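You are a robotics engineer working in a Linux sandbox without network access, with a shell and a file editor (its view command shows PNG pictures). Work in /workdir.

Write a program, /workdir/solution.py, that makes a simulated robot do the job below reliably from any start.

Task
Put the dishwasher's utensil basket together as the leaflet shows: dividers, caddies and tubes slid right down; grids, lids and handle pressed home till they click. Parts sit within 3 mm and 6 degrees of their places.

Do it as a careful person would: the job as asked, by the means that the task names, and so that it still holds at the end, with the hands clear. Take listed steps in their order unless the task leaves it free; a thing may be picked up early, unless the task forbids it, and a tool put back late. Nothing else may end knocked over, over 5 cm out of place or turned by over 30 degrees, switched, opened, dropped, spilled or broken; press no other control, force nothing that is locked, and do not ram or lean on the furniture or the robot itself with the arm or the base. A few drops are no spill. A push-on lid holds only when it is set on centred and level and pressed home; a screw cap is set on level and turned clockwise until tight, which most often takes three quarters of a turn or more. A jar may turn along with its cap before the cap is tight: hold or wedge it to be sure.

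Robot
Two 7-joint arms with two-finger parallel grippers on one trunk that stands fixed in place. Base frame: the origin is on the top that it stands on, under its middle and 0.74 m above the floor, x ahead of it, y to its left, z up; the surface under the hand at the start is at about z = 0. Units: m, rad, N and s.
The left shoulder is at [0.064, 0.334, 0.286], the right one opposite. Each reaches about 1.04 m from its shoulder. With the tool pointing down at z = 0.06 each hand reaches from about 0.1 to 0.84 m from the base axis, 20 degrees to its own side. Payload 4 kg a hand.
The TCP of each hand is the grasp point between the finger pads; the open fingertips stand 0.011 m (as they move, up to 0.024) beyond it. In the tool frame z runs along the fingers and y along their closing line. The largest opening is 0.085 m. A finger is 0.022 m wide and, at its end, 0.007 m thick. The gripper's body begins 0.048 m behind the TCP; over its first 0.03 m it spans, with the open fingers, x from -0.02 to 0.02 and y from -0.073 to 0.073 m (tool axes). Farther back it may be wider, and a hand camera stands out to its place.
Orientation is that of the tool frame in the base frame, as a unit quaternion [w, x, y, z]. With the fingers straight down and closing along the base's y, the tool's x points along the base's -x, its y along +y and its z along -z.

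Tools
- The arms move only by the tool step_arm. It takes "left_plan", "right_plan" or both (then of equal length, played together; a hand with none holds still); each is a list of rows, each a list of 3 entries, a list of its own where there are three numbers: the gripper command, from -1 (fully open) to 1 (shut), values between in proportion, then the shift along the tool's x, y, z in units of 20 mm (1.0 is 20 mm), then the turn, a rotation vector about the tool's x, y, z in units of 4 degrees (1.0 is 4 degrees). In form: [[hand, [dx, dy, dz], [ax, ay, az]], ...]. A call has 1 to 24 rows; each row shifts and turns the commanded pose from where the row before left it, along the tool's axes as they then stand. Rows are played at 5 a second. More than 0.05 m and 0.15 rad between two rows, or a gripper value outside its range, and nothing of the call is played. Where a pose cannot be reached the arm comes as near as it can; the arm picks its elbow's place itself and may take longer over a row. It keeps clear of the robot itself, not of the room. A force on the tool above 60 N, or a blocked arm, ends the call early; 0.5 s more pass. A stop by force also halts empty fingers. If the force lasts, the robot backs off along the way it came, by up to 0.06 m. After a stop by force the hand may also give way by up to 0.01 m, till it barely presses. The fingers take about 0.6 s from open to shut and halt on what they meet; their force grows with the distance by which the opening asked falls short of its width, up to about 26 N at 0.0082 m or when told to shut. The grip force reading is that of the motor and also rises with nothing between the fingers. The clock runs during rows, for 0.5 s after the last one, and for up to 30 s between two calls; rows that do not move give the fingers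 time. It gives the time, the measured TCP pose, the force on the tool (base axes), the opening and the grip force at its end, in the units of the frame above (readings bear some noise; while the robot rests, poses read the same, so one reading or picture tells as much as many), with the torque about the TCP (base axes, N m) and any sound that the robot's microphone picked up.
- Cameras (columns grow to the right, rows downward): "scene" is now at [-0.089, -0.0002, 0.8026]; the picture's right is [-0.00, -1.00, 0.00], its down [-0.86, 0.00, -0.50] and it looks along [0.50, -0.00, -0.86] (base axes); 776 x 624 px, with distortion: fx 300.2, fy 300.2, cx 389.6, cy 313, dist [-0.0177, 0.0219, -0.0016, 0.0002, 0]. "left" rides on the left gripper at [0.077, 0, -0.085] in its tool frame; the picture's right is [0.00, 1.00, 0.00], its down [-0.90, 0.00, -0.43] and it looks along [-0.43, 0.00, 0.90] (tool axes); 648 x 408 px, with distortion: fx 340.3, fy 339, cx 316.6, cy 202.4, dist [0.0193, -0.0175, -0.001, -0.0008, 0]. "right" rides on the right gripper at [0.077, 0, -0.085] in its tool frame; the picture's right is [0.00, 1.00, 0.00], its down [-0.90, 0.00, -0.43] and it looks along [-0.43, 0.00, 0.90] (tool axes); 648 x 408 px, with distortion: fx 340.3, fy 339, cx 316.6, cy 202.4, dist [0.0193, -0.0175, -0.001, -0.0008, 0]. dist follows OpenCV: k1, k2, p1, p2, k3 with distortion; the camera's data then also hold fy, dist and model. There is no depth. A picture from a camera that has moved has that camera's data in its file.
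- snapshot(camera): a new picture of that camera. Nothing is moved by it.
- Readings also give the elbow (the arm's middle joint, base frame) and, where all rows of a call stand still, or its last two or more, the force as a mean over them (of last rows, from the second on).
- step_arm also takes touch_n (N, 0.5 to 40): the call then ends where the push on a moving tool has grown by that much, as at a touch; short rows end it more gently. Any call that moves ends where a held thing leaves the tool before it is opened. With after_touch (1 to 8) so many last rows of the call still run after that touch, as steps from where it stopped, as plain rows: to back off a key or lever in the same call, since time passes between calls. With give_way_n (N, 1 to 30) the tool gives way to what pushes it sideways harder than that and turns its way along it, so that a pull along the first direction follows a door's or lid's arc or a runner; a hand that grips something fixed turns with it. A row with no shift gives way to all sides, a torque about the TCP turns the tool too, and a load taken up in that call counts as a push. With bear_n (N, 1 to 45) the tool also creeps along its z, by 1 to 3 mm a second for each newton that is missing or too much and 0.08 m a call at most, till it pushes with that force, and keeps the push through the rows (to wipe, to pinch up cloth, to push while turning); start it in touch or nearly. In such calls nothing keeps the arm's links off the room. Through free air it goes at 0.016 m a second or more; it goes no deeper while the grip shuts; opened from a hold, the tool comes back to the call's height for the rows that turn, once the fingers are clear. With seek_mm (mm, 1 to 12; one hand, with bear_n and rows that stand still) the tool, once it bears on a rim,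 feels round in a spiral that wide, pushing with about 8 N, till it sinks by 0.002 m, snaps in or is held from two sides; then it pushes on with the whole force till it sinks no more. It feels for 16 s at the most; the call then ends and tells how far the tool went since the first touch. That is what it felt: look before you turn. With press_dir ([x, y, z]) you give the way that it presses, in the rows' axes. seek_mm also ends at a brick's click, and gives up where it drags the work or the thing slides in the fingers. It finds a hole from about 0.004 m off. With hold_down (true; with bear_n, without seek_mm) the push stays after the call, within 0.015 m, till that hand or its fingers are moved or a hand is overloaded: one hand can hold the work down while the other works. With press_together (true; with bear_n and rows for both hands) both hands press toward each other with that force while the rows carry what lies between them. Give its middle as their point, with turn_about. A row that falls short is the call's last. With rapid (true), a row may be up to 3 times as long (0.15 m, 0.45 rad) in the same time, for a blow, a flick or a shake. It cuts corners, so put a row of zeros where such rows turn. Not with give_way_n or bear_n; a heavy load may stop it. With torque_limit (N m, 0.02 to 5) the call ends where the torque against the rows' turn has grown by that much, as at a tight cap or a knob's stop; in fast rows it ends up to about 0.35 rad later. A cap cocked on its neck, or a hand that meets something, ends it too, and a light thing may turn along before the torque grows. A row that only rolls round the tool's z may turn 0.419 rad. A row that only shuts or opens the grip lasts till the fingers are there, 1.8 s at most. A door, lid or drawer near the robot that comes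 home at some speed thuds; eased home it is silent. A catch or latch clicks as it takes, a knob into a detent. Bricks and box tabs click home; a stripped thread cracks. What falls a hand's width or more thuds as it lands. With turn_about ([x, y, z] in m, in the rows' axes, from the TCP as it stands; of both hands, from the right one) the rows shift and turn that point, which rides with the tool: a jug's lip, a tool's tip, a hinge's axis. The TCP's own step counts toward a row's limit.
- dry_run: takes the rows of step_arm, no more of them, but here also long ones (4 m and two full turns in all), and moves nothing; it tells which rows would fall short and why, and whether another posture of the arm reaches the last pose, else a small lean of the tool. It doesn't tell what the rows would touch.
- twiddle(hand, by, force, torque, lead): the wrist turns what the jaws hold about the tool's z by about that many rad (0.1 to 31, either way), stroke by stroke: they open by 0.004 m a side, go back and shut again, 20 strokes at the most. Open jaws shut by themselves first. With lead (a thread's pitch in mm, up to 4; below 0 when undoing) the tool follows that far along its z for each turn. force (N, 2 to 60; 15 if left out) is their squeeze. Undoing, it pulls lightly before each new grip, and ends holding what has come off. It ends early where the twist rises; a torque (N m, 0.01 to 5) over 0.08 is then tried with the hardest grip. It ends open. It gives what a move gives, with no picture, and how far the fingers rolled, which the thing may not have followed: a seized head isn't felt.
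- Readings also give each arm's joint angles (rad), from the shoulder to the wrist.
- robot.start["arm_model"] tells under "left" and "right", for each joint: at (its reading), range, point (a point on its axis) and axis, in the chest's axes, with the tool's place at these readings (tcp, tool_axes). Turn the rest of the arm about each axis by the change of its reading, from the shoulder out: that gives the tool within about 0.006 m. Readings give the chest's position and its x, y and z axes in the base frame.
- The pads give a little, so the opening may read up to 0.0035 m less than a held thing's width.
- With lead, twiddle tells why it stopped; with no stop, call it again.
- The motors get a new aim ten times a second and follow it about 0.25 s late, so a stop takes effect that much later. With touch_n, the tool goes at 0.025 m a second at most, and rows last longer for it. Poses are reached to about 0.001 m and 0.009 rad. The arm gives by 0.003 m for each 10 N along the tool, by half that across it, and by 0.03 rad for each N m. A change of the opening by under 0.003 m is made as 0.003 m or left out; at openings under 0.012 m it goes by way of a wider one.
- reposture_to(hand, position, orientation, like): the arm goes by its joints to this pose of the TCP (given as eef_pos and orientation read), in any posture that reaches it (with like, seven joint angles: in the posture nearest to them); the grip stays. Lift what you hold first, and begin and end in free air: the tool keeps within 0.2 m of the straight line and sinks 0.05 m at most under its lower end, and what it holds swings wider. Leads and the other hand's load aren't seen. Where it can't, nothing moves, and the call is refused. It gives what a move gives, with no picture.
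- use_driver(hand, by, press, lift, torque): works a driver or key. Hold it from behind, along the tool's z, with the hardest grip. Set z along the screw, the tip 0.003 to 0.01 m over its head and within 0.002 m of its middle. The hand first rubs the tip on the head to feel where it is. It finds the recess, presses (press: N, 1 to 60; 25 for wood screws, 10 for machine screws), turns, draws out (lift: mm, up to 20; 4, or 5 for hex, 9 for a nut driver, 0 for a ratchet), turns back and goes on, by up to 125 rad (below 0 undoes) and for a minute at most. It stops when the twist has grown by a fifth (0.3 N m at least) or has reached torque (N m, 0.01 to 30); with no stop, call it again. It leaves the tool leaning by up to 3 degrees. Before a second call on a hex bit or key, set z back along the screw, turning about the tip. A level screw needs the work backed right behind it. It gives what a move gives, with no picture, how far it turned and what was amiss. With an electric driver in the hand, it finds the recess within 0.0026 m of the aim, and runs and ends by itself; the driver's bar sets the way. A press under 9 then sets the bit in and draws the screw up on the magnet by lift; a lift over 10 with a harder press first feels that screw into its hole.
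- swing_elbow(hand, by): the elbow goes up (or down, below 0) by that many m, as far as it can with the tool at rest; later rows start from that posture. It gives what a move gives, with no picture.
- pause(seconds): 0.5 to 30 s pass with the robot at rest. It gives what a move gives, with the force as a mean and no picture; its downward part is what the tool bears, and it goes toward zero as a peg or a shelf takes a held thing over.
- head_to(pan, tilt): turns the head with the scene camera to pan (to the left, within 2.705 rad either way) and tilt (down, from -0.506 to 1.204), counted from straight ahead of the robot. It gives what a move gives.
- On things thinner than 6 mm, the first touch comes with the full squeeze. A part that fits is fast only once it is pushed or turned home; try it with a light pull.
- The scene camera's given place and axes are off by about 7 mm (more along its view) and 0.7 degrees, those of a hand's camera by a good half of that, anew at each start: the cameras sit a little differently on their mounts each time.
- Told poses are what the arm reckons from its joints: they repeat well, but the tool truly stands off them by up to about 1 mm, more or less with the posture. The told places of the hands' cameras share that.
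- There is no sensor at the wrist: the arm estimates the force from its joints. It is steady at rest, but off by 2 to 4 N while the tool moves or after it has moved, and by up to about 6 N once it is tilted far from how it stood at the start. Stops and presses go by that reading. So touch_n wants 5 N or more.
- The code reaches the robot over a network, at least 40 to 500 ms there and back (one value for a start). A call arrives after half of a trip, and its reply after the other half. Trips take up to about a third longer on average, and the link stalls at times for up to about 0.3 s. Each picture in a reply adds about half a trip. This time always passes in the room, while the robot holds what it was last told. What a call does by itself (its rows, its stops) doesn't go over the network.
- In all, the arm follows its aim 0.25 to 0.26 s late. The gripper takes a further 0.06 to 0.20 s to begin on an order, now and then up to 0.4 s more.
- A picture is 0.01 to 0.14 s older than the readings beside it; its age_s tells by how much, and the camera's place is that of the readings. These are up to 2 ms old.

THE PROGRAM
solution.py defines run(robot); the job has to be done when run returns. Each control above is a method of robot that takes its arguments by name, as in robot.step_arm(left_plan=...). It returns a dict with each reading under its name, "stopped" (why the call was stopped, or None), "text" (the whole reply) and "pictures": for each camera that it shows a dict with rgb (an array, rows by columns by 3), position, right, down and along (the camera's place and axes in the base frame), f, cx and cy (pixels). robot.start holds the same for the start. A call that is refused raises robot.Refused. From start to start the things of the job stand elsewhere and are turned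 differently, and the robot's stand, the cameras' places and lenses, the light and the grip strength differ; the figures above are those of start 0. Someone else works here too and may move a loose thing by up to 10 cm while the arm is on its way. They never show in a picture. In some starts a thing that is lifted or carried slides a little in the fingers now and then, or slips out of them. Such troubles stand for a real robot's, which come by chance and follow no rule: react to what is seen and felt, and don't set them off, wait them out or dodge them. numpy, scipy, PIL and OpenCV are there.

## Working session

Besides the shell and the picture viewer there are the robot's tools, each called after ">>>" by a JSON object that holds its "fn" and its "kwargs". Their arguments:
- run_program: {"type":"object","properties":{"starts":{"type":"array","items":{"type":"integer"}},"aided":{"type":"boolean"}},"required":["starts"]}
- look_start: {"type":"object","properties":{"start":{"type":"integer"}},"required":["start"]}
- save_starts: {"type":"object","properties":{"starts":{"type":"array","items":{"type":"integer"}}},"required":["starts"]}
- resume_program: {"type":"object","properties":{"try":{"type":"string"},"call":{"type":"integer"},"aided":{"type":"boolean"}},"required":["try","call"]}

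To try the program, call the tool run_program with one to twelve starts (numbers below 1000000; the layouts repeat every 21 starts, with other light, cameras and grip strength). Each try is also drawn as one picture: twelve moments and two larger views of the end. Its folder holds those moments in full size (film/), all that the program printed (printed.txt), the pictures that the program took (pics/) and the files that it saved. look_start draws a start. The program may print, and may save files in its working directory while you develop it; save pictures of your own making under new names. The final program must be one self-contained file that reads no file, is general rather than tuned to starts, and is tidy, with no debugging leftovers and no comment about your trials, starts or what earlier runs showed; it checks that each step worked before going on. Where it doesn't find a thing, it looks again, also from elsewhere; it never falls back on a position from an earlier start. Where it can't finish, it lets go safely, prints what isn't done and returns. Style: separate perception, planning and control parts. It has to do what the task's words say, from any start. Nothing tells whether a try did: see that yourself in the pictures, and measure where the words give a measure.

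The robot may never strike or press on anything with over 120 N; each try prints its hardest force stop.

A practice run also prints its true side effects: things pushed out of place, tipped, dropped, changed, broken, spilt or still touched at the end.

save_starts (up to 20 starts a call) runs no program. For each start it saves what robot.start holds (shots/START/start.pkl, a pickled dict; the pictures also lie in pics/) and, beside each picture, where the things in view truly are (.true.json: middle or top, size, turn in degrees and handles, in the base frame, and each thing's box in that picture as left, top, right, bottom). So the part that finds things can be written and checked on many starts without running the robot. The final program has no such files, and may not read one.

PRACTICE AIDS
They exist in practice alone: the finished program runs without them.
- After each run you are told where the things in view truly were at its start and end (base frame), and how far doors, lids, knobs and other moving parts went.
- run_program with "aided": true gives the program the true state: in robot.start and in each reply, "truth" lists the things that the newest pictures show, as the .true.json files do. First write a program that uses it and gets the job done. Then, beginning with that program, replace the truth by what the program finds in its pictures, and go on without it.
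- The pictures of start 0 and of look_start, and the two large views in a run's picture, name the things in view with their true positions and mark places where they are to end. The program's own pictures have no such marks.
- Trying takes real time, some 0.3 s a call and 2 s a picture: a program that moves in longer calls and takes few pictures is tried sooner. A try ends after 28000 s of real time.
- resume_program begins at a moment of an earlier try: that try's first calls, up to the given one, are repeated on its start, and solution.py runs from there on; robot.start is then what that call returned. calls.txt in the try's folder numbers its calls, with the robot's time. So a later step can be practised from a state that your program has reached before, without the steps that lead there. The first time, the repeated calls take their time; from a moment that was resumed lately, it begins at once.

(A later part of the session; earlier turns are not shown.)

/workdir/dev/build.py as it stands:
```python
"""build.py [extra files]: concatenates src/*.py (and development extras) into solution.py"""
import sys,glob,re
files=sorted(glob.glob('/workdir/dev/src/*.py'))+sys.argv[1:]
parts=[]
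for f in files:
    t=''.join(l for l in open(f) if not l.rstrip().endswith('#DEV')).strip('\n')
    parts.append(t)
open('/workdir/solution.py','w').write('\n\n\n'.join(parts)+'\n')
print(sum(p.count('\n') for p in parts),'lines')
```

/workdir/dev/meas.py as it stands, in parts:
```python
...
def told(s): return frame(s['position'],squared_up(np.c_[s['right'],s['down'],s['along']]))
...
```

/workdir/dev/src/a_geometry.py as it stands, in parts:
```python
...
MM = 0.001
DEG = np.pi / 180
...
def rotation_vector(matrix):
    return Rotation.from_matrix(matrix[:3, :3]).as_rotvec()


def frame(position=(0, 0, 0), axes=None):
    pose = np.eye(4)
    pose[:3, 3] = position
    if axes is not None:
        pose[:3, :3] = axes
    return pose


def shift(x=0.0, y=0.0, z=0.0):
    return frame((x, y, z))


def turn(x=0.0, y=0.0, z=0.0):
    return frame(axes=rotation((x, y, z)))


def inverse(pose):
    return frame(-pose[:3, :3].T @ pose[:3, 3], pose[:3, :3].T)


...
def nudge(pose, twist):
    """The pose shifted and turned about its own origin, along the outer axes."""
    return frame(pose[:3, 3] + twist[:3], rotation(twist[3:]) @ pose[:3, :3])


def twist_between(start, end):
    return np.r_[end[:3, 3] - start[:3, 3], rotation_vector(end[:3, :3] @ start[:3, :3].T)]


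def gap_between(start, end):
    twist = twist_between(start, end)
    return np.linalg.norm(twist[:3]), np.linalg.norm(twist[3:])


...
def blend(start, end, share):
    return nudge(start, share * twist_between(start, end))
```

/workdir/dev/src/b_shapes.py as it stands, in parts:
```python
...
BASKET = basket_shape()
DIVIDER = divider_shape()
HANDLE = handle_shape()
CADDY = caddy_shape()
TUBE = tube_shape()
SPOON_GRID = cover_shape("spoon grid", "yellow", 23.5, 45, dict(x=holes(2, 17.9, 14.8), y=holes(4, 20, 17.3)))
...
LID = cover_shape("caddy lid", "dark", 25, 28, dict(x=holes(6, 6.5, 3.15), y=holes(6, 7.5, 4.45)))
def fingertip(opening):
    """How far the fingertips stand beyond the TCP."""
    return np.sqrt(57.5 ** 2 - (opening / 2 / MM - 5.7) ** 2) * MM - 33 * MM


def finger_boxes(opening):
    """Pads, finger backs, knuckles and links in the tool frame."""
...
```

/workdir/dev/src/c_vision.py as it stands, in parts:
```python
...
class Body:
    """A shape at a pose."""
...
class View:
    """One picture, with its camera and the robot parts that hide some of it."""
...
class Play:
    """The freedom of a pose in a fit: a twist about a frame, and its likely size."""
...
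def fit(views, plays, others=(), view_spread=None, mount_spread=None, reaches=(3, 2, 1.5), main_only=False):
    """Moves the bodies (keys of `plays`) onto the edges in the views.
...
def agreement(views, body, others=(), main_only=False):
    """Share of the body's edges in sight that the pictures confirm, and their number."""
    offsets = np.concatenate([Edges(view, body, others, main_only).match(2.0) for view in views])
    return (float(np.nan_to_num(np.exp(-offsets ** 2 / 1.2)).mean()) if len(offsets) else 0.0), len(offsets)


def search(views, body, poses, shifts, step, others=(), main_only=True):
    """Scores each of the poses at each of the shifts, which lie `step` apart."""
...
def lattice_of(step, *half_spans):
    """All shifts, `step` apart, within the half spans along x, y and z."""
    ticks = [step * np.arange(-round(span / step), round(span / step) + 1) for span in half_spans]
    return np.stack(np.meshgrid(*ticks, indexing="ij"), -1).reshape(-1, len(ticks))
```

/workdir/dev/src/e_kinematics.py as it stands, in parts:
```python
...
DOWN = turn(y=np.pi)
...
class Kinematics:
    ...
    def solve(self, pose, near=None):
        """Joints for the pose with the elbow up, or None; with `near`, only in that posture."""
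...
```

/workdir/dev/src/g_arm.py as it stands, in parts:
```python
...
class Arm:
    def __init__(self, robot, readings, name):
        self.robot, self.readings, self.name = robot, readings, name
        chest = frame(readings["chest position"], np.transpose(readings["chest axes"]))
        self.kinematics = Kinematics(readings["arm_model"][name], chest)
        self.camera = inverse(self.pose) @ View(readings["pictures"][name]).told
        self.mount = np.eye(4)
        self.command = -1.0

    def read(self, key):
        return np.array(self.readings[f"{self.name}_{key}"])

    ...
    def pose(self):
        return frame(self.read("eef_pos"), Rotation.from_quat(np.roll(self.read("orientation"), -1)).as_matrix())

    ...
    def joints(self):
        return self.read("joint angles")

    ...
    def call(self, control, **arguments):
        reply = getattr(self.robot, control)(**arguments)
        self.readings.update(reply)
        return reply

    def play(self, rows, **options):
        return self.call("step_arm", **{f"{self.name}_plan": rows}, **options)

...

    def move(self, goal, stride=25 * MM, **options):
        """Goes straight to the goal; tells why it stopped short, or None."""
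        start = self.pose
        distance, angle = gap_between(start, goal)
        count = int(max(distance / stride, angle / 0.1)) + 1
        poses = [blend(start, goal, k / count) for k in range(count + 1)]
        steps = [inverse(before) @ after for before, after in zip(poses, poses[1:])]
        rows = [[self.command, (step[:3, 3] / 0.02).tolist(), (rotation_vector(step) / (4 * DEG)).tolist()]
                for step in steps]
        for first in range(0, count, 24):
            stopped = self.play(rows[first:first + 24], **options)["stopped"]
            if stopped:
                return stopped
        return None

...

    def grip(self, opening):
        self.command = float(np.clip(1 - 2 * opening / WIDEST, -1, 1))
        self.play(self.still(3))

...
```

>>> {"fn": "run_program", "kwargs": {"starts": [0], "aided": true}}

```text
start 0: the program ran to its end; ended at 98 s after 77 calls; force stops 0; side effects: none; picture: runs/007_start0/film.png
truly, at the start (base frame, m): utensil basket middle [0.424, 0.058, 0.05], turned -107.0 degrees; basket divider middle [0.413, 0.401, 0.052], turned -99.0 degrees; side caddy middle [0.273, 0.426, 0.039], turned -96.0 degrees; chopstick tube middle [0.456, -0.24, 0.044], turned -180.0 degrees; basket divider middle [0.401, 0.327, 0.052], turned -99.0 degrees; side caddy middle [0.285, 0.279, 0.039], turned 145.0 degrees; chopstick tube middle [0.456, -0.32, 0.044], turned -180.0 degrees; caddy lid middle [0.36, -0.28, 0.017], turned -90.0 degrees; fork grid middle [0.245, -0.202, 0.017], turned -90.0 degrees; spoon grid middle [0.245, -0.28, 0.017], turned -90.0 degrees; caddy lid middle [0.36, -0.358, 0.017], turned -90.0 degrees; fork grid middle [0.245, -0.358, 0.017], turned -90.0 degrees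; spoon grid middle [0.37, -0.202, 0.017], turned -90.0 degrees; basket handle middle [0.388, 0.252, 0.082], turned -99.0 degrees; grid tray middle [0.34, -0.28, 0.006], turned -90.0 degrees; utensil basket leaflet middle [0.64, 0.035, 0.133], turned -90.0 degrees
truly, at the end (base frame, m): utensil basket middle [0.424, 0.058, 0.05], turned -107.0 degrees; basket divider middle [0.413, 0.401, 0.052], turned -99.0 degrees; side caddy middle [0.273, 0.426, 0.039], turned -96.0 degrees; chopstick tube middle [0.456, -0.24, 0.044], turned -180.0 degrees; basket divider middle [0.401, 0.327, 0.052], turned -99.0 degrees; side caddy middle [0.285, 0.279, 0.039], turned 145.0 degrees; chopstick tube middle [0.456, -0.32, 0.044], turned -180.0 degrees; caddy lid middle [0.36, -0.28, 0.017], turned -90.0 degrees; fork grid middle [0.245, -0.202, 0.017], turned -90.0 degrees; spoon grid middle [0.245, -0.28, 0.017], turned -90.0 degrees; caddy lid middle [0.36, -0.358, 0.017], turned -90.0 degrees; fork grid middle [0.245, -0.358, 0.017], turned -90.0 degrees; spoon grid middle [0.37, -0.202, 0.017], turned -90.0 degrees; basket handle middle [0.388, 0.252, 0.082], turned -99.0 degrees; divider tray middle [0.342, 0.337, 0.012], turned -99.0 degrees; utensil basket leaflet middle [0.64, 0.035, 0.133], turned -90.0 degrees
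.1  0.9] 78.1
down2 [ 0.05 -0.93  0.9  -0.07  0.09  0.02] [ 0.321  0.286 -0.007  1.73   0.     1.127  1.415] [-0.9 -0.4 -0.4] 79.0
down2 touch [ 0.15 -0.93  0.2  -0.07  0.09  0.02] [ 0.321  0.288 -0.007  1.733  0.     1.121  1.415] [-1.3 -0.8 -0.3] 80.0
down2 touch [ 0.48 -0.88  1.2  -0.16  0.01  0.02] [ 0.321  0.29  -0.007  1.737  0.     1.115  1.417] [-0.3  1.4 -0.2] 81.1
down2 touch [ 0.45 -0.93  1.1  -0.07  0.09  0.02] [ 0.321  0.293 -0.007  1.742  0.     1.108  1.417] [-1.1 -0.1  0.4] 82.2
down2 touch [ 0.55 -0.73  0.4  -0.07  0.09  0.02] [ 0.321  0.295 -0.007  1.745  0.     1.101  1.417] [ 0.  -0.3  0.6] 83.3
x.5 1 [ 0.76 -0.39  0.7  -0.16  0.01  0.02] [ 0.321  0.295 -0.007  1.745  0.     1.101  1.417] [0.2 0.  0.8] 84.2
x.5 1 [ 0.55 -1.4   0.7  -0.16  0.01  0.02] [ 0.323  0.295 -0.009  1.744  0.002  1.101  1.414] [-0.2 -0.6  0.7] 85.1
x.5 1 [ 0.64 -0.7   0.6  -0.16  0.01  0.02] [ 0.323  0.297 -0.009  1.745  0.002  1.101  1.414] [-0.1 -0.8  0.6] 86.0
x.5 1 [ 0.22 -0.51  0.6  -0.16  0.01  0.02] [ 0.323  0.295 -0.009  1.747  0.002  1.101  1.412] [-0.8 -0.4  2. ] 87.0
x.5 -1 [ 0.34 -0.9   0.4  -0.16  0.01  0.02] [ 0.323  0.295 -0.009  1.745  0.002  1.101  1.412] [-1.  -0.2  2. ] 88.0
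x.5 -1 [ 0.35 -0.4   0.2  -0.16  0.01  0.02] [ 0.321  0.295 -0.009  1.747  0.     1.1    1.415] [-0.1 -1.   1.6] 88.8
x.5 -1 [ 0.26 -0.99  0.4  -0.16  0.01  0.02] [ 0.321  0.295 -0.009  1.747  0.002  1.1    1.415] [-0.2 -1.   1.9] 89.7
x.5 -1 [ 0.18 -0.48  0.4  -0.16  0.01  0.02] [ 0.319  0.295 -0.009  1.749  0.     1.1    1.417] [-0.5 -0.9  1.7] 90.6
y.5 1 [ 0.67 -0.67  0.5  -0.16  0.01  0.02] [ 0.319  0.293 -0.009  1.749  0.     1.1    1.417] [-0.4 -1.1  1.8] 91.5
y.5 1 [ 0.06 -0.66  0.1  -0.16  0.01  0.02] [ 0.319  0.291 -0.009  1.751  0.002  1.098  1.415] [-1.5 -0.5  1. ] 92.4
y.5 1 [ 0.65 -0.74  0.3  -0.16  0.01  0.02] [ 0.319  0.291 -0.009  1.751  0.002  1.1    1.417] [-1.5 -0.4  1. ] 93.2
y.5 1 [-0.05 -0.83  0.2  -0.16  0.01  0.02] [ 0.321  0.29  -0.009  1.754  0.002  1.098  1.415] [-0.6 -1.4  0.6] 94.1
y.5 -1 [ 0.55 -0.84  0.2  -0.16  0.01  0.02] [ 0.319  0.291 -0.009  1.751  0.002  1.1    1.415] [-1.4 -2.3  0.5] 95.0
y.5 -1 [-0.04 -0.76  0.1  -0.16  0.01  0.02] [ 0.319  0.291 -0.009  1.751  0.002  1.1    1.415] [-1.5 -2.2  0.7] 95.9
y.5 -1 [ 0.67 -0.97  0.3  -0.16  0.01  0.02] [ 0.319  0.295 -0.009  1.747  0.002  1.1    1.417] [-1.8 -1.1  0.2] 96.8
y.5 -1 [ 0.08 -0.88  0.2  -0.16  0.01  0.02] [ 0.319  0.295 -0.009  1.749  0.002  1.1    1.417] [-2.  -1.   0.1] 97.7
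```

```bash
cd /workdir; cat runs/007_start0/printed.txt | cut -c1-200
```

```text
swing [-0.1   0.06  0.3   0.03  0.23 -0.02] [ 0.745  0.4    0.014  1.309 -0.007  1.435 -0.435] [-1.3 -0.1  0.6] 21.3
move [-0.04  0.37 -0.5   0.21 -0.15  0.09] [ 0.747  0.431  0.009  1.463  0.     1.25  -0.443] [-0.9 -1.3  1.9] 22.6
still [ 0.33  0.04  0.2   0.08 -0.24 -0.02] [ 0.747  0.429  0.009  1.463  0.     1.248 -0.443] [-0.9 -1.6  2.1] 23.9
still [ 0.33  0.04  0.1   0.08 -0.24 -0.02] [ 0.747  0.429  0.009  1.463  0.     1.248 -0.442] [-1.  -1.4  2. ] 25.2
again [ 0.23  0.04  0.1   0.08 -0.24 -0.02] [ 0.747  0.429  0.009  1.463  0.     1.248 -0.443] [-0.8 -1.5  1.9] 26.1
again [-0.3  -0.04 -0.7   0.03  0.23 -0.02] [ 0.742  0.435  0.007  1.456 -0.005  1.255 -0.436] [-2.3 -0.5 -0.1] 26.9
again [-0.49  0.09  0.    0.05  0.34 -0.02] [ 0.742  0.435  0.007  1.454 -0.005  1.257 -0.436] [-1.9 -1.   0.3] 27.8
again [ 0.08 -0.55  0.   -0.49 -0.16 -0.02] [ 0.74   0.424  0.007  1.47  -0.007  1.239 -0.436] [-0.8 -1.3 -0.1] 28.7
again [ 0.53  0.24  0.2   0.08 -0.24  0.09] [ 0.745  0.429  0.009  1.461  0.     1.248 -0.442] [-1.8 -0.7 -0.6] 29.6
again [-0.1   0.26  0.2   0.03  0.23 -0.02] [ 0.74   0.433  0.007  1.454 -0.005  1.258 -0.436] [-1.  -0.6  0.4] 30.5
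down2 [-0.19  0.09 -0.6   0.05  0.34 -0.02] [ 0.74   0.436  0.007  1.459 -0.005  1.251 -0.436] [-1.3  0.6  1.1] 31.4
down2 [-0.19  0.39 -0.1   0.05  0.34 -0.02] [ 0.74   0.436  0.007  1.463 -0.005  1.246 -0.436] [ 0.  -1.   1.1] 32.3
down2 [-0.29  0.49 -0.6   0.05  0.34 -0.02] [ 0.74   0.438  0.007  1.468 -0.005  1.239 -0.436] [-0.7 -0.5  0.8] 33.1
down2 [-0.09  0.29  0.3   0.05  0.34 -0.02] [ 0.74   0.44   0.007  1.471 -0.005  1.236 -0.436] [-0.6 -0.6  0.2] 34.0
down2 [-0.29  0.29  0.    0.05  0.34 -0.02] [ 0.74   0.442  0.007  1.475 -0.005  1.229 -0.436] [-1.1 -1.1  0.7] 34.9
down2 [-0.29  0.39 -0.1   0.05  0.34 -0.02] [ 0.74   0.443  0.007  1.48  -0.005  1.223 -0.436] [-1.2 -1.8  0.8] 35.8
down2 [-0.29  0.29 -0.2   0.05  0.34 -0.02] [ 0.74   0.445  0.007  1.484 -0.005  1.216 -0.436] [-1.6 -1.5  1.1] 36.6
down2 [-0.19  0.49 -0.4   0.05  0.34 -0.02] [ 0.74   0.447  0.007  1.489 -0.005  1.211 -0.436] [-1.6 -1.   1.4] 37.5
down2 touch [-0.29  0.29  0.2   0.05  0.34 -0.02] [ 0.74   0.449  0.007  1.491 -0.005  1.206 -0.436] [-1.3 -0.8  1.9] 38.6
down2 touch [-0.09  0.29  0.1   0.05  0.34 -0.02] [ 0.74   0.45   0.007  1.496 -0.005  1.201 -0.436] [-2.2 -0.4  1.2] 39.7
down2 touch [ 0.11 -0.11 -0.4   0.05  0.34 -0.02] [ 0.74   0.454  0.005  1.499 -0.005  1.194 -0.436] [-1.2 -0.9  1.2] 40.8
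down2 touch [-0.19 -0.01 -0.2   0.05  0.34  0.09] [ 0.74   0.454  0.005  1.503 -0.005  1.189 -0.436] [-0.4  0.2  0.6] 41.9
x.5 1 [-0.67  0.13 -0.1   0.05  0.34 -0.02] [ 0.74   0.454  0.005  1.503 -0.005  1.189 -0.436] [-0.4 -0.2  0.6] 42.8
x.5 1 [-0.15  0.28 -0.1   0.05  0.34 -0.02] [ 0.738  0.456  0.005  1.499 -0.005  1.19  -0.435] [-0.1  0.   1.5] 43.7
x.5 1 [-0.63  0.43 -0.2   0.05  0.34 -0.02] [ 0.738  0.456  0.005  1.501 -0.005  1.189 -0.435] [-0.2 -0.1  1.6] 44.6
x.5 1 [-1.11  0.57 -0.1   0.05  0.34 -0.02] [ 0.738  0.456  0.005  1.501 -0.005  1.189 -0.435] [-0.2 -0.2  1.5] 45.5
x.5 -1 [-0.63  0.43 -0.1   0.05  0.34 -0.02] [ 0.738  0.456  0.005  1.501 -0.005  1.189 -0.435] [-0.3 -0.1  1.6] 46.4
x.5 -1 [-0.15  0.28 -0.1   0.05  0.34 -0.02] [ 0.738  0.456  0.005  1.501 -0.005  1.189 -0.435] [-0.2 -0.2  1.3] 47.5
x.5 -1 [-0.57  0.13 -0.2   0.05  0.34 -0.02] [ 0.74   0.454  0.005  1.503 -0.005  1.189 -0.436] [-0.8 -0.6  1.2] 48.4
x.5 -1 [ 0.01  0.09 -0.1   0.05  0.34  0.09] [ 0.74   0.454  0.005  1.503 -0.005  1.189 -0.436] [-0.8 -0.4  0.9] 49.2
y.5 1 [ 0.15  0.57 -0.2   0.05  0.34 -0.02] [ 0.74   0.454  0.005  1.503 -0.005  1.189 -0.436] [-0.8 -0.6  1.1] 50.1
y.5 1 [-0.9   0.14 -0.3   0.05  0.34  0.09] [ 0.742  0.454  0.005  1.503 -0.005  1.189 -0.44 ] [-1.8  0.8  0.7] 51.0
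y.5 1 [-0.65  0.72 -0.3   0.05  0.34  0.09] [ 0.742  0.454  0.005  1.503 -0.005  1.189 -0.44 ] [-1.8  0.7  0.7] 51.9
y.5 1 [-0.51 -0.1  -0.2   0.05  0.34 -0.02] [ 0.744  0.456  0.005  1.501 -0.005  1.189 -0.442] [-0.9  0.7 -0.1] 52.8
y.5 -1 [-0.85  0.32 -0.4   0.05  0.34 -0.02] [ 0.742  0.456  0.005  1.503 -0.005  1.189 -0.44 ] [-1.4  0.8  0.2] 53.7
y.5 -1 [-0.8   0.14 -0.1   0.05  0.34  0.09] [ 0.742  0.454  0.005  1.503 -0.005  1.187 -0.44 ] [-1.8  0.2  0.3] 54.6
y.5 -1 [-0.95 -0.33 -0.2   0.05  0.34  0.09] [ 0.742  0.454  0.005  1.503 -0.005  1.187 -0.44 ] [-1.8  0.   0.2] 55.5
y.5 -1 [ 0.01 -0.01 -0.5   0.05  0.34  0.09] [ 0.738  0.454  0.005  1.503 -0.005  1.187 -0.436] [-1.9  0.3  0.4] 56.4
swing [ 0.18  0.12 -0.4  -0.16  0.01  0.02] [ 0.328  0.227  0.005  1.559 -0.003  1.358  1.424] [-2.5 -1.  -0.3] 62.6
move [-0.35 -0.03  0.3  -0.07  0.09  0.02] [ 0.323  0.269 -0.003  1.698  0.     1.175  1.419] [-1.4 -0.7  1.6] 63.9
still [-0.22 -0.18  0.3  -0.16  0.01  0.02] [ 0.323  0.269 -0.003  1.7   -0.002  1.173  1.419] [-1.5 -0.6  1.5] 65.2
still [-0.22 -0.18  0.3  -0.16  0.01  0.02] [ 0.323  0.269 -0.003  1.7   -0.002  1.173  1.419] [-1.2 -0.9  1.6] 66.5
again [-0.28  0.82  0.3   0.41  0.05  0.02] [ 0.33   0.271 -0.003  1.696  0.009  1.176  1.408] [ 0.4 -1.5  1.7] 67.4
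again [ 0.88 -1.18 -0.8  -0.16  0.01  0.02] [ 0.323  0.272 -0.003  1.698  0.     1.171  1.417] [ 1.2 -0.9  1.8] 68.3
again [-0.32  0.12  0.1  -0.16  0.01  0.02] [ 0.321  0.269 -0.003  1.7    0.     1.173  1.419] [-0.5 -0.4  0.9] 69.2
again [-0.32  0.02 -0.1  -0.16  0.01  0.02] [ 0.321  0.269 -0.003  1.7    0.     1.173  1.419] [-0.8 -0.3  0.6] 70.1
again [-0.38  1.02 -0.1   0.41  0.05  0.02] [ 0.328  0.271 -0.003  1.698  0.009  1.176  1.408] [-0.1  0.2 -0.7] 71.0
again [ 0.25 -1.03  0.6  -0.07  0.09  0.02] [ 0.323  0.271 -0.005  1.696  0.     1.176  1.417] [ 0.8 -0.5  0.3] 71.8
down2 [ 0.28 -1.18  0.4  -0.16  0.01  0.02] [ 0.323  0.272 -0.005  1.702  0.     1.168  1.417] [-1.4 -0.7  1.3] 72.7
down2 [ 0.18 -1.28  0.1  -0.16  0.01  0.02] [ 0.323  0.274 -0.005  1.705  0.     1.162  1.417] [-2.6 -0.6  0.6] 73.6
down2 [-0.15 -1.03  0.3  -0.07  0.09  0.02] [ 0.323  0.276 -0.005  1.71   0.     1.155  1.417] [-2.4 -0.1  0.4] 74.5
down2 [-0.15 -0.93  0.1  -0.07  0.09  0.02] [ 0.323  0.278 -0.005  1.714  0.     1.15   1.417] [-0.7  1.4  0.6] 75.4
down2 [-0.15 -0.93  0.8  -0.07  0.09  0.02] [ 0.323  0.279 -0.005  1.717  0.     1.145  1.417] [-0.9 -0.6  0.7] 76.3
down2 [ 0.15 -1.03 -0.1  -0.07  0.09  0.02] [ 0.323  0.283 -0.007  1.723  0.     1.136  1.417] [-1.4 -0.8  0.7] 77.2
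down2 [ 0.38 -1.28  1.   -0.16  0.01  0.02] [ 0.323  0.283 -0.007  1.724  0.     1.133  1.417] [-1.3  0.1  0.9] 78.1
down2 [ 0.05 -0.93  0.9  -0.07  0.09  0.02] [ 0.321  0.286 -0.007  1.73   0.     1.127  1.415] [-0.9 -0.4 -0.4] 79.0
down2 touch [ 0.15 -0.93  0.2  -0.07  0.09  0.02] [ 0.321  0.288 -0.007  1.733  0.     1.121  1.415] [-1.3 -0.8 -0.3] 80.0
down2 touch [ 0.48 -0.88  1.2  -0.16  0.01  0.02] [ 0.321  0.29  -0.007  1.737  0.     1.115  1.417] [-0.3  1.4 -0.2] 81.1
down2 touch [ 0.45 -0.93  1.1  -0.07  0.09  0.02] [ 0.321  0.293 -0.007  1.742  0.     1.108  1.417] [-1.1 -0.1  0.4] 82.2
down2 touch [ 0.55 -0.73  0.4  -0.07  0.09  0.02] [ 0.321  0.295 -0.007  1.745  0.     1.101  1.417] [ 0.  -0.3  0.6] 83.3
x.5 1 [ 0.76 -0.39  0.7  -0.16  0.01  0.02] [ 0.321  0.295 -0.007  1.745  0.     1.101  1.417] [0.2 0.  0.8] 84.2
x.5 1 [ 0.55 -1.4   0.7  -0.16  0.01  0.02] [ 0.323  0.295 -0.009  1.744  0.002  1.101  1.414] [-0.2 -0.6  0.7] 85.1
x.5 1 [ 0.64 -0.7   0.6  -0.16  0.01  0.02] [ 0.323  0.297 -0.009  1.745  0.002  1.101  1.414] [-0.1 -0.8  0.6] 86.0
x.5 1 [ 0.22 -0.51  0.6  -0.16  0.01  0.02] [ 0.323  0.295 -0.009  1.747  0.002  1.101  1.412] [-0.8 -0.4  2. ] 87.0
x.5 -1 [ 0.34 -0.9   0.4  -0.16  0.01  0.02] [ 0.323  0.295 -0.009  1.745  0.002  1.101  1.412] [-1.  -0.2  2. ] 88.0
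x.5 -1 [ 0.35 -0.4   0.2  -0.16  0.01  0.02] [ 0.321  0.295 -0.009  1.747  0.     1.1    1.415] [-0.1 -1.   1.6] 88.8
x.5 -1 [ 0.26 -0.99  0.4  -0.16  0.01  0.02] [ 0.321  0.295 -0.009  1.747  0.002  1.1    1.415] [-0.2 -1.   1.9] 89.7
x.5 -1 [ 0.18 -0.48  0.4  -0.16  0.01  0.02] [ 0.319  0.295 -0.009  1.749  0.     1.1    1.417] [-0.5 -0.9  1.7] 90.6
y.5 1 [ 0.67 -0.67  0.5  -0.16  0.01  0.02] [ 0.319  0.293 -0.009  1.749  0.     1.1    1.417] [-0.4 -1.1  1.8] 91.5
y.5 1 [ 0.06 -0.66  0.1  -0.16  0.01  0.02] [ 0.319  0.291 -0.009  1.751  0.002  1.098  1.415] [-1.5 -0.5  1. ] 92.4
y.5 1 [ 0.65 -0.74  0.3  -0.16  0.01  0.02] [ 0.319  0.291 -0.009  1.751  0.002  1.1    1.417] [-1.5 -0.4  1. ] 93.2
y.5 1 [-0.05 -0.83  0.2  -0.16  0.01  0.02] [ 0.321  0.29  -0.009  1.754  0.002  1.098  1.415] [-0.6 -1.4  0.6] 94.1
y.5 -1 [ 0.55 -0.84  0.2  -0.16  0.01  0.02] [ 0.319  0.291 -0.009  1.751  0.002  1.1    1.415] [-1.4 -2.3  0.5] 95.0
y.5 -1 [-0.04 -0.76  0.1  -0.16  0.01  0.02] [ 0.319  0.291 -0.009  1.751  0.002  1.1    1.415] [-1.5 -2.2  0.7] 95.9
y.5 -1 [ 0.67 -0.97  0.3  -0.16  0.01  0.02] [ 0.319  0.295 -0.009  1.747  0.002  1.1    1.417] [-1.8 -1.1  0.2] 96.8
y.5 -1 [ 0.08 -0.88  0.2  -0.16  0.01  0.02] [ 0.319  0.295 -0.009  1.749  0.002  1.1    1.417] [-2.  -1.   0.1] 97.7
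```

```bash
cd /workdir/dev
python3 - <<'E'
p='src/g_arm.py'; s=open(p).read()
a=s.index('    def move(self'); b=s.index('    def grip(self')
s=s[:a]+'''    def move(self, *goals, stride=25 * MM, **options):
        """Goes straight from goal to goal; tells why it stopped short, or None."""
        poses = [self.aim]
        for goal in goals:
            start = poses[-1]
            distance, angle = gap_between(start, goal)
            count = int(max(distance, angle * 0.2) / stride - 1e-6) + 1
            poses += [blend(start, goal, (k + 1) / count) for k in range(count)]
        steps = [inverse(before) @ after for before, after in zip(poses, poses[1:])]
        rows = [[self.command, (step[:3, 3] / 0.02).tolist(), (rotation_vector(step) / (4 * DEG)).tolist()]
                for step in steps]
        for first in range(0, len(rows), 24):
            stopped = self.play(rows[first:first + 24], **options)["stopped"]
            if stopped:
                self.aim = self.pose
                return stopped
        self.aim = poses[-1]
        return None

    def swing(self, goal, joints):
        """Goes by the joints to the goal; tells why it stopped short, or None."""
        orientation = np.roll(Rotation.from_matrix(goal[:3, :3]).as_quat(), 1)
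        try:
            stopped = self.call("reposture_to", hand=self.name, position=goal[:3, 3].tolist(),
                                orientation=orientation.tolist(), like=joints.tolist())["stopped"]
        except self.robot.Refused as refusal:
            return str(refusal)
        self.aim = self.pose if stopped else goal
        return stopped

'''+s[b:]
s=s.replace("        self.command = -1.0\n","        self.aim, self.command = self.pose, -1.0\n")
open(p,'w').write(s)
E
cat > exp/x1.py <<'E'
import pickle
SH=[]
def tw(a,b):
    t=twist_between(a,b); return np.round(np.r_[t[:3]/MM,t[3:]/DEG],1)
class Abort(Exception): pass
def run(robot):
    np.set_printoptions(suppress=True,linewidth=200)
    try: experiment(robot)
    except Abort as e: print('ABORT',e)
    finally: pickle.dump(SH,open('shots.pkl','wb'))
def snap(a,name):
    r=a.robot.snapshot(camera=a.name); pic=r['pictures'][a.name]
    view=View(pic,a.mount); view.tool=view.told@inverse(a.camera); view.blinds.append((view.tool,finger_boxes(a.opening)))
    d=dict(pic); d.update(name=name,cam=a.name,truth=r.get('truth'),tool=view.tool,opening=a.opening,mount=a.mount); SH.append(d); view.truth=r.get('truth')
    return view
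def go(a,P):
    q=a.kinematics.solve(P)
    if q is None: raise Abort('no ik')
    s=a.swing(P,q)
    if s: raise Abort(s)
def high(P,z=0.3):
    P=P.copy(); P[2,3]=max(z,P[2,3]); return P
def experiment(robot):
    rd=dict(robot.start); L,R=Arm(robot,rd,'left'),Arm(robot,rd,'right')
    L.mount=nudge(np.eye(4),np.r_[np.array([1.1,-2.4,4.15])*MM,np.array([-.16,.29,.14])*DEG])
    R.mount=nudge(np.eye(4),np.r_[np.array([1.28,.63,4.0])*MM,np.array([.15,-.33,-.41])*DEG])
    B=Body(BASKET,shift(0.4236,0.058,0)@turn(z=-107.35*DEG)@shift(0,0.0035,0))
    def P(x,y,z,yaw,off=0): return shift(x,y,z)@turn(z=yaw*DEG)@shift(off*MM)
    def G(tip,w,closing): return shift(0,0,tip*MM+fingertip(w*MM))@turn(z=(np.pi/2 if closing=='x' else 0))@DOWN
    mounted=[]
    def observe(o,side):
        F=B.pose@shift(side*0.27,0,0.27)@turn(z=np.pi*(side>0))@turn(y=-38*DEG)@DOWN@inverse(frame(o.camera[:3,3]))
        go(o,F)
    def do(a,shape,pose,g,w,seat,mouth,click,obs=None,host=B,err=(0,0)):
        part=Body(shape,pose); name=shape.name
        pre=shift(z=0.05)@pose@g
        go(a,high(pre)); a.grip((w+20)*MM); a.move(shift(z=0.03)@pre)
        v=snap(a,name+' pre')
        t=min((t for t in v.truth if name.split()[-1] in t['name']),key=lambda t:np.linalg.norm(t['centre']-part.middle))
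        if np.linalg.norm(t['centre']-part.middle)>0.005:
            print('MOVED',t); pose=part.pose=P(*t['centre'][:2],0.004,t['yaw'],3.5*(shape in (CADDY,TUBE))); a.move(shift(z=0.08)@pose@g); v=snap(a,name+' pre')
        fit([v],{part:Play(pose,[.002,.002,.0003,.002,.002,.02])},reaches=(3,3,2,1.5)); print('==',name,len(SH),'pre',tw(pose,part.pose),agreement([v],part))
        a.move(shift(z=0.04)@part.pose@g)
        s=a.move(part.pose@g,touch_n=8)
        if s: raise Abort(s)
        a.grip(0); print('grip',s,a.opening,tw(part.pose@g,a.pose))
        held=inverse(a.pose)@part.pose
        s=a.move(high(a.aim))
        if s: raise Abort(s)
        plate=shape in (DIVIDER,HANDLE); key=shift(y=41.5*MM) if plate else np.eye(4)
        def rel_at(h,y=0,tilt=0): return shift(err[0]*MM,err[1]*MM,h*MM)@seat@key@shift(y=y*MM)@turn(x=-tilt*DEG)@inverse(key)
        y0,t0=(-1.3,4) if plate else (0,0)
        go(a,high(host.pose@rel_at(mouth+20,y0,t0)@inverse(held)))
        s=a.move(host.pose@rel_at(mouth+20,y0,t0)@inverse(held))
        if s: raise Abort(s)
        want=rel_at(mouth+(6 if shape is HANDLE else 3),y0,t0)
        for it in range(6):
            vs=[snap(a,name+' hover')]+([snap(obs,name+' obs')] if obs else [])
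            T=vs[0].tool
            if obs: vs[1].blinds.append(vs[0].blinds[0])
            part.pose=T@held; b0=host.pose
            if it==0:
                poses=[T@turn(y=p*DEG)@held for p in range(-12,13,2)]; sh=lattice_of(1.5*MM,9*MM,0,9*MM)@T[:3,:3].T
                sc=search(vs,part,poses,sh,1.5*MM,main_only=False); i,j=np.unravel_index(sc.argmax(),sc.shape); part.pose=frame(sh[j])@poses[i]
            pb=Play(host.pose,[.003,.003,.0003,.0005,.0005,.02])
            fit(vs,{part:Play(T,[.003,.0006,.003,.005,.05,.007]),host:pb},others=[B,*mounted],view_spread=[[.0004]*3+[.002]*3]+[[.0008]*3+[.003]*3]*(len(vs)-1),reaches=(3,3,2,1.5))
            miss=twist_between(part.pose@key,host.pose@want@key)
            print(' hover',it,'held',tw(held,inverse(T)@part.pose),'host',tw(b0,host.pose),'miss',tw(want@key,inverse(host.pose)@part.pose@key),np.round([agreement(vs,x,[part,B,*mounted]) for x in (part,host)],2).ravel())
            held=inverse(T)@part.pose
            ang=np.abs(miss[3:]).max()
            if ang<0.5*DEG and np.abs(miss[:2]).max()<0.62*MM and abs(miss[2])<1*MM: break
            s=a.move(host.pose@want@inverse(part.pose)@a.aim if ang>0.5*DEG else frame(np.round(miss[:3],3))@a.aim,stride=5*MM,touch_n=6)
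            if s: raise Abort(s)
        def rel(): return tw(seat,inverse(host.pose)@a.pose@held)
        base=inverse(want)@inverse(host.pose)@a.aim
        at=lambda *k: host.pose@rel_at(*k)@base
        if plate: s=a.move(at(mouth-1.5,y0,t0),at(mouth-4,0.7,t0),at(mouth-8,1.2,t0),at(mouth-9,0.8,0),stride=1*MM,touch_n=5)
        else: s=a.move(at(mouth-4),stride=1*MM,touch_n=5)
        print(' entry',rel(),a.read('ft_force'),s and s[:20])
        if s and not click: snap(a,'stuck'); raise Abort('entry')
        yy=0.8*plate
        if not s:
            if mouth>20: s=a.move(at(10,yy),touch_n=7,stride=4*MM); print(' down',rel(),a.read('ft_force'),s and s[:20])
            if not s: s=a.move(at(-10,yy),touch_n=7,stride=1*MM); print(' down',rel(),a.read('ft_force'),s and s[:20],rd['text'][-200:] if 'click' in rd['text'] else '')
        if rel()[2]>6.5: snap(a,'stuck'); raise Abort('stuck')
        n=0
        for k in range(14 if click else 4):
            s=a.move(shift(z=-MM)@a.aim); n+=1; print('  press',k,rel(),a.read('ft_force'),s)
            if 'click' in rd['text'].lower(): print(rd['text'],[k for k in rd]); break
        a.move(shift(z=(n+2)*MM)@a.aim); print(' relaxed',rel(),a.read('ft_force'))
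        a.grip((w+12)*MM); a.move(shift(z=0.05)@a.aim)
        v=snap(a,name+' done'); part.pose=host.pose@seat
        fit([v],{part:Play(part.pose,[.002]*3+[.02]*3),host:Play(host.pose,[.003,.003,.0003,.0005,.0005,.02])},others=[B,*mounted],reaches=(4,3,2,1.5))
        print(' seat',tw(seat,inverse(host.pose)@part.pose),agreement([v],part,[B,*mounted]),[(t['centre'],t['yaw'],t['tilt'],t['foot_top_z']) for t in v.truth if name.split()[-1] in t['name'] and np.linalg.norm(t['centre']-part.middle)<0.02],[(t['centre'],t['yaw']) for t in v.truth if t['name']=='utensil basket'])
        mounted.append(part); a.move(high(a.aim)); return part
    parkL,parkR=P(0.3,0.5,0.32,120)@DOWN,P(0.3,-0.45,0.32,-120)@DOWN
    go(L,parkL); observe(R,1)
    S=lambda x,y,z,yaw=0:P(x*MM,y*MM,z*MM,yaw)
    F=turn(z=np.pi)
    do(L,DIVIDER,P(.401,.327,.004,-99),F@G(64,3,'x'),3,S(-52,0,4),96,False,R)
    do(L,DIVIDER,P(.413,.401,.004,-99),F@G(64,3,'x'),3,S(52,0,4),96,False,R)
    go(L,parkL); R.move(high(R.aim))
    do(R,SPOON_GRID,P(.37,-.202,.004,-90),G(11,6,'y'),6,S(26,0,93),7,True)
    lean=shift(z=14.5*MM)@turn(x=0)@shift(z=-11*MM)
    go(R,parkR)
    c=do(L,CADDY,P(.285,.279,.004,145,3.5),F@G(45,56,'y'),56,S(135,0,0),56,False)
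    go(L,parkL)
    do(R,LID,P(.36,-.28,.004,-90),F@G(11,6,'y'),6,S(0,0,63),7,True,host=c)
    observe(L,-1)
    do(R,TUBE,P(.456,-.24,.004,180,3.5),G(62,24,'y'),24,S(52,-65,0,-90),56,False,L)
    go(R,parkR); L.move(high(L.aim)); go(L,parkL); observe(R,1)
    do(L,HANDLE,P(.388,.252,.004,-99),F@G(128,10,'x'),10,S(0,0,4),96,True,R)
E
python3 build.py exp/x1.py; cd ..; python3 -c "import solution"
```

```text
840 lines
```

>>> {"fn": "run_program", "kwargs": {"starts": [0], "aided": true}}

```text
start 0: the program ran to its end; ended at 217 s after 121 calls; force stops 0; side effects: ub caddy1 is still touched; picture: runs/008_start0/film.png
truly, at the start (base frame, m): utensil basket middle [0.424, 0.058, 0.05], turned -107.0 degrees; basket divider middle [0.413, 0.401, 0.052], turned -99.0 degrees; side caddy middle [0.273, 0.426, 0.039], turned -96.0 degrees; chopstick tube middle [0.456, -0.24, 0.044], turned -180.0 degrees; basket divider middle [0.401, 0.327, 0.052], turned -99.0 degrees; side caddy middle [0.285, 0.279, 0.039], turned 145.0 degrees; chopstick tube middle [0.456, -0.32, 0.044], turned -180.0 degrees; caddy lid middle [0.36, -0.28, 0.017], turned -90.0 degrees; fork grid middle [0.245, -0.202, 0.017], turned -90.0 degrees; spoon grid middle [0.245, -0.28, 0.017], turned -90.0 degrees; caddy lid middle [0.36, -0.358, 0.017], turned -90.0 degrees; fork grid middle [0.245, -0.358, 0.017], turned -90.0 degrees; spoon grid middle [0.37, -0.202, 0.017], turned -90.0 degrees; basket handle middle [0.388, 0.252, 0.082], turned -99.0 degrees; grid tray middle [0.34, -0.28, 0.006], turned -90.0 degrees; utensil basket leaflet middle [0.64, 0.035, 0.133], turned -90.0 degrees
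truly, at the end (base frame, m): utensil basket middle [0.425, 0.058, 0.05], turned -107.0 degrees; basket divider middle [0.413, 0.007, 0.052], turned -107.0 degrees; side caddy middle [0.273, 0.426, 0.039], turned -96.0 degrees; chopstick tube middle [0.456, -0.24, 0.044], turned -180.0 degrees; basket divider middle [0.443, 0.107, 0.052], turned -107.0 degrees; side caddy middle [0.388, -0.071, 0.091], turned -107.0 degrees; chopstick tube middle [0.456, -0.32, 0.044], turned -180.0 degrees; caddy lid middle [0.36, -0.28, 0.017], turned -90.0 degrees; fork grid middle [0.245, -0.202, 0.017], turned -90.0 degrees; spoon grid middle [0.245, -0.28, 0.017], turned -90.0 degrees; caddy lid middle [0.36, -0.358, 0.017], turned -90.0 degrees; fork grid middle [0.245, -0.358, 0.017], turned -90.0 degrees; spoon grid middle [0.42, 0.032, 0.105], turned -107.0 degrees; basket handle middle [0.388, 0.251, 0.082], turned -100.0 degrees; grid tray middle [0.34, -0.28, 0.006], turned -90.0 degrees; utensil basket leaflet middle [0.64, 0.035, 0.133], turned -90.0 degrees
 658.  ]
 hover 2 held [ 0.1 -0.  -0.  -0.   0.2  0. ] host [ 0.2  0.2  0.1 -0.   0.  -0. ] miss [-0.3  0.4 -0.2 -0.2  0.4 -0. ] [  0.82 190.     0.82 681.  ]
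 entry [-1.3  1.7  3.2 -0.2  0.4 -0. ] [ 1.7 -1.   1.6] None
 down [-1.3  1.4  1.4 -0.2  0.4 -0. ] [ 3.1 -1.   2.7] stopped in row 7 (ri 
  press 0 [-1.3  1.4  1.3 -0.2  0.4 -0. ] [ 3.  -1.2  4.2] None
  press 1 [-1.3  1.4  1.2 -0.1  0.3 -0. ] [ 2.7 -1.6  6. ] None
  press 2 [-1.2  1.4  1.2 -0.   0.2 -0. ] [ 2.2 -1.9  7.8] None
  press 3 [-1.3  1.4  1.1 -0.   0.2 -0. ] [ 1.8 -2.4  9.6] None
  press 4 [-1.3  1.5  1.1 -0.   0.2  0. ] [ 1.4 -2.9 11.3] None
  press 5 [-1.3  1.5  1.  -0.   0.2  0. ] [ 1.  -3.2 13.2] None
  press 6 [-1.4  1.5  1.  -0.   0.2  0. ] [ 0.5 -3.8 14.9] None
  press 7 [-1.5  1.6  0.9  0.   0.4  0. ] [ 0.3 -2.9 16.3] None
  press 8 [-1.5  1.6  0.9 -0.1  0.4  0. ] [-0.3 -4.7 18.5] None
  press 9 [-1.4  1.5 -0.1 -0.1  0.3 -0. ] [ 0.  -4.  17.6] None
  press 10 [-1.5  1.6 -0.1 -0.   0.2 -0. ] [-0.7 -5.4 20.7] None
  press 11 [-1.5  1.6 -0.1 -0.   0.2 -0. ] [-1.2 -5.9 22.6] None
  press 12 [-1.6  1.6 -0.2 -0.1  0.4  0. ] [-1.4 -5.1 23.8] None
  press 13 [-1.7  1.7 -0.2 -0.1  0.4  0. ] [-2.1 -6.9 26. ] None
 relaxed [ 0.   1.5  1.2 -0.2  0.2 -0. ] [ 1.8 -0.9 -1.9]
 seat [-0.1  0.   0.2 -0.1  0.3 -0. ] (0.7663040288037827, 254) [([0.42, 0.031, 0.105], -108.0, 0, [0.092, 0.118])] [([0.425, 0.057, 0.05], -108.0)]
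== caddy 18 pre [-1.1 -0.7  0.1 -0.   0.   0.3] (0.7179685002588921, 373)
grip None 0.0559 [-0.5  0.1 -0.   0.2  0.1  0.2]
 hover 0 held [ 0.7 -0.   0.  -0.1  0.  -0.2] host [ 0. -0.  0.  0.  0. -0.] miss [-0.4 -1.2 16.9  0.   0.1  0.5] [  0.78 418.     0.95   3.  ]
 hover 1 held [ 0.1  0.  -0.1 -0.1  0.  -0. ] host [ 0.   0.8 -0.  -0.  -0.  -0.2] miss [ 1.   0.4  0.1 -0.1  0.1  0.3] [  0.8  412.     0.72   7.  ]
 hover 2 held [-0.2  0.  -0.3 -0.  -0.1 -0. ] host [-0.7 -3.6 -0.1  0.  -0.  -0.8] miss [-3.6  1.5  0.7 -0.1  0.1  1.1] [  0.8 412.    0.5  13. ]
 hover 3 held [ 0.1  0.   0.2  0.   0.  -0. ] host [ 0.9  0.2 -0.1  0.  -0.  -0.8] miss [ 0.2  0.9  0.4 -0.1  0.1  0.5] [  0.78 414.     0.56  10.  ]
 hover 4 held [ 0.1 -0.   0.2 -0.   0.   0. ] host [-1.6  0.5  0.  -0.  -0.   1.5] miss [ 0.3 -1.  -0.8  0.1 -0.5 -1.4] [  0.78 412.     0.68   9.  ]
 hover 5 held [ 0. -0. -0.  0. -0. -0.] host [-1.2 -0.4  0.  -0.  -0.   0.9] miss [-0.7 -1.5 -0.5 -0.1  0.4 -1. ] [  0.78 412.     0.6    9.  ]
 entry [ 0.9  1.2 56.2 -0.  -0.1 -0. ] [-1.1  0.   0.8] stopped in row 8 (le
ABORT entry
```

```bash
cd /workdir; cat runs/008_start0/printed.txt | cut -c1-1200
```

```text
== divider 1 pre [-1.  -0.8  0.1  0.   0.  -0.3] (0.7670962996588068, 43)
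grip None 0.0027 [ 0.1  0.  -0.2  0.1  0.1  0.2]
 hover 0 held [ 2.1  0.   0.  -0.   0.1 -0.3] host [-0.5 -0.1  0.  -0.   0.   0. ] miss [-0.6  1.  17.   0.2  0.1  0.4] [   0.86  370.      0.73 1800.  ]
 hover 1 held [-0.   0.   0.3  0.   0.  -0. ] host [ 0.1 -0.1  0.1 -0.   0.   0. ] miss [-0.3  0.1 -0.6  0.2  0.1  0.4] [   0.85  369.      0.73 1800.  ]
 entry [-0.5  2.  86.4  0.1  0.2  0.3] [-2.2 -1.4 -1.4] None
 down [-0.6  1.5  9.6  0.1  0.2  0.3] [-0.4 -1.1  1.1] None
 down [-0.7  2.  -0.2  0.1  0.2  0.3] [-1.2 -0.3  0. ] stopped in row 16 (l 
  press 0 [-0.6  2.1 -0.2  0.1  0.2  0.3] [-1.6 -0.2  2. ] None
  press 1 [-0.6  2.2 -0.2  0.1  0.2  0.3] [-1.8  0.   4. ] None
  press 2 [-0.6  2.3 -0.2  0.1  0.2  0.3] [-2.3  0.3  6.2] None
  press 3 [-0.5  2.4 -0.3  0.1  0.2  0.3] [-2.8  0.9  8.5] None
 relaxed [-0.2  1.3  1.5  0.1  0.2  0.3] [ 0.1  0.1 -0.9]
 seat [-0.3  0.8  0.7  0.6  0.1  0. ] (0.7226563960417232, 42) [([0.443, 0.107, 0.052], -107.0, 0, [0.004, 0.1])] [([0.424, 0.058, 0.05], -107.0)]
== divider 7 pre [-0.7 -0.6  0.1  0.   0.  -0.3] (0.7606809923283863, 43)
grip None 0.0027 [-0.6  0.1  0.  -0.1 -0.1  0.2]
 hover 0 held [ 2.2 -0.1 -0.   0.   0.1 -0.2] host [-0.3  0.7 -0.  -0.   0.  -0. ] miss [ 0.7  0.9 17.1  0.2  0.1  0.6] [   0.78  370.      0.73 1554.  ]
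 hover 1 held [ 0.   0.1 -0.1 -0.  -0.  -0. ] host [ 0.1  0.1 -0.  -0.   0.   0. ] miss [-0.1 -0.3 -0.1  0.1  0.1 -0.4] [   0.8   370.      0.73 1481.  ]
 entry [-0.5  2.5 87.5 -0.2 -0.2 -0.3] [-0.1 -0.8  1. ] None
 down [-0.1  2.8 10.6  0.3 -0.1 -0.3] [-2.6 -0.6 -0.7] None
 down [ 0.3  3.3  0.6  0.3 -0.1 -0.3] [-0.6 -0.6  2.1] stopped in row 15 (l 
  press 0 [ 0.3  3.4  0.4  0.2 -0.1 -0.3] [-0.6 -0.6  4. ] None
  press 1 [ 0.5  3.4  0.5  0.3 -0.1 -0.3] [-0.1 -0.5  5.7] None
  press 2 [ 0.5  3.3  0.4  0.2 -0.1 -0.3] [-1.6  0.3  7.8] None
  press 3 [ 0.6  3.3  0.3  0.2 -0.1 -0.2] [-0.5  0.7  9.3] None
 relaxed [ 0.1  3.   2.2  0.3 -0.1 -0.3] [-1.4 -0.1  1.6]
 seat [ 1.1  0.5  0.2  0.  -0.5 -0.2] (0.7978051683804059, 154) [([0.413, 0.007, 0.052], -107.0, 0, [0.004, 0.1])] [([0.425, 0.058, 0.05], -107.0)]
== spoon grid 13 pre [-0.5 -0.1  0.4 -0.  -0.  -0.1] (0.7216493085002279, 252)
grip None 0.0061 [-0.2 -0.  -0.2  0.2  0.  -0.1]
 hover 0 held [ 0.9 -0.1  6.1  0.  -1.2  0.1] host [ 0.9  0.7  0.  -0.   0.  -0.3] miss [ 1.3 -1.8 10.6  0.  -1.3  0.2] [  0.85 189.     0.84 702.  ]
 hover 1 held [ 0.2  0.   0.1 -0.1  0.7 -0. ] host [-0.   0.1  0.1  0.   0.   0. ] miss [-0.4 -0.4  0.2  0.2  0.8  0. ] [  0.82 190.     0.81 658.  ]
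 hover 2 held [ 0.1 -0.  -0.  -0.   0.2  0. ] host [ 0.2  0.2  0.1 -0.   0.  -0. ] miss [-0.3  0.4 -0.2 -0.2  0.4 -0. ] [  0.82 190.     0.82 681.  ]
 entry [-1.3  1.7  3.2 -0.2  0.4 -0. ] [ 1.7 -1.   1.6] None
 down [-1.3  1.4  1.4 -0.2  0.4 -0. ] [ 3.1 -1.   2.7] stopped in row 7 (ri 
  press 0 [-1.3  1.4  1.3 -0.2  0.4 -0. ] [ 3.  -1.2  4.2] None
  press 1 [-1.3  1.4  1.2 -0.1  0.3 -0. ] [ 2.7 -1.6  6. ] None
  press 2 [-1.2  1.4  1.2 -0.   0.2 -0. ] [ 2.2 -1.9  7.8] None
  press 3 [-1.3  1.4  1.1 -0.   0.2 -0. ] [ 1.8 -2.4  9.6] None
  press 4 [-1.3  1.5  1.1 -0.   0.2  0. ] [ 1.4 -2.9 11.3] None
  press 5 [-1.3  1.5  1.  -0.   0.2  0. ] [ 1.  -3.2 13.2] None
  press 6 [-1.4  1.5  1.  -0.   0.2  0. ] [ 0.5 -3.8 14.9] None
  press 7 [-1.5  1.6  0.9  0.   0.4  0. ] [ 0.3 -2.9 16.3] None
  press 8 [-1.5  1.6  0.9 -0.1  0.4  0. ] [-0.3 -4.7 18.5] None
  press 9 [-1.4  1.5 -0.1 -0.1  0.3 -0. ] [ 0.  -4.  17.6] None
  press 10 [-1.5  1.6 -0.1 -0.   0.2 -0. ] [-0.7 -5.4 20.7] None
  press 11 [-1.5  1.6 -0.1 -0.   0.2 -0. ] [-1.2 -5.9 22.6] None
  press 12 [-1.6  1.6 -0.2 -0.1  0.4  0. ] [-1.4 -5.1 23.8] None
  press 13 [-1.7  1.7 -0.2 -0.1  0.4  0. ] [-2.1 -6.9 26. ] None
 relaxed [ 0.   1.5  1.2 -0.2  0.2 -0. ] [ 1.8 -0.9 -1.9]
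 seat [-0.1  0.   0.2 -0.1  0.3 -0. ] (0.7663040288037827, 254) [([0.42, 0.031, 0.105], -108.0, 0, [0.092, 0.118])] [([0.425, 0.057, 0.05], -108.0)]
== caddy 18 pre [-1.1 -0.7  0.1 -0.   0.   0.3] (0.7179685002588921, 373)
grip None 0.0559 [-0.5  0.1 -0.   0.2  0.1  0.2]
 hover 0 held [ 0.7 -0.   0.  -0.1  0.  -0.2] host [ 0. -0.  0.  0.  0. -0.] miss [-0.4 -1.2 16.9  0.   0.1  0.5] [  0.78 418.     0.95   3.  ]
 hover 1 held [ 0.1  0.  -0.1 -0.1  0.  -0. ] host [ 0.   0.8 -0.  -0.  -0.  -0.2] miss [ 1.   0.4  0.1 -0.1  0.1  0.3] [  0.8  412.     0.72   7.  ]
 hover 2 held [-0.2  0.  -0.3 -0.  -0.1 -0. ] host [-0.7 -3.6 -0.1  0.  -0.  -0.8] miss [-3.6  1.5  0.7 -0.1  0.1  1.1] [  0.8 412.    0.5  13. ]
 hover 3 held [ 0.1  0.   0.2  0.   0.  -0. ] host [ 0.9  0.2 -0.1  0.  -0.  -0.8] miss [ 0.2  0.9  0.4 -0.1  0.1  0.5] [  0.78 414.     0.56  10.  ]
 hover 4 held [ 0.1 -0.   0.2 -0.   0.   0. ] host [-1.6  0.5  0.  -0.  -0.   1.5] miss [ 0.3 -1.  -0.8  0.1 -0.5 -1.4] [  0.78 412.     0.68   9.  ]
 hover 5 held [ 0. -0. -0.  0. -0. -0.] host [-1.2 -0.4  0.  -0.  -0.   0.9] miss [-0.7 -1.5 -0.5 -0.1  0.4 -1. ] [  0.78 412.     0.6    9.  ]
 entry [ 0.9  1.2 56.2 -0.  -0.1 -0. ] [-1.1  0.   0.8] stopped in row 8 (le
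ABORT entry
```

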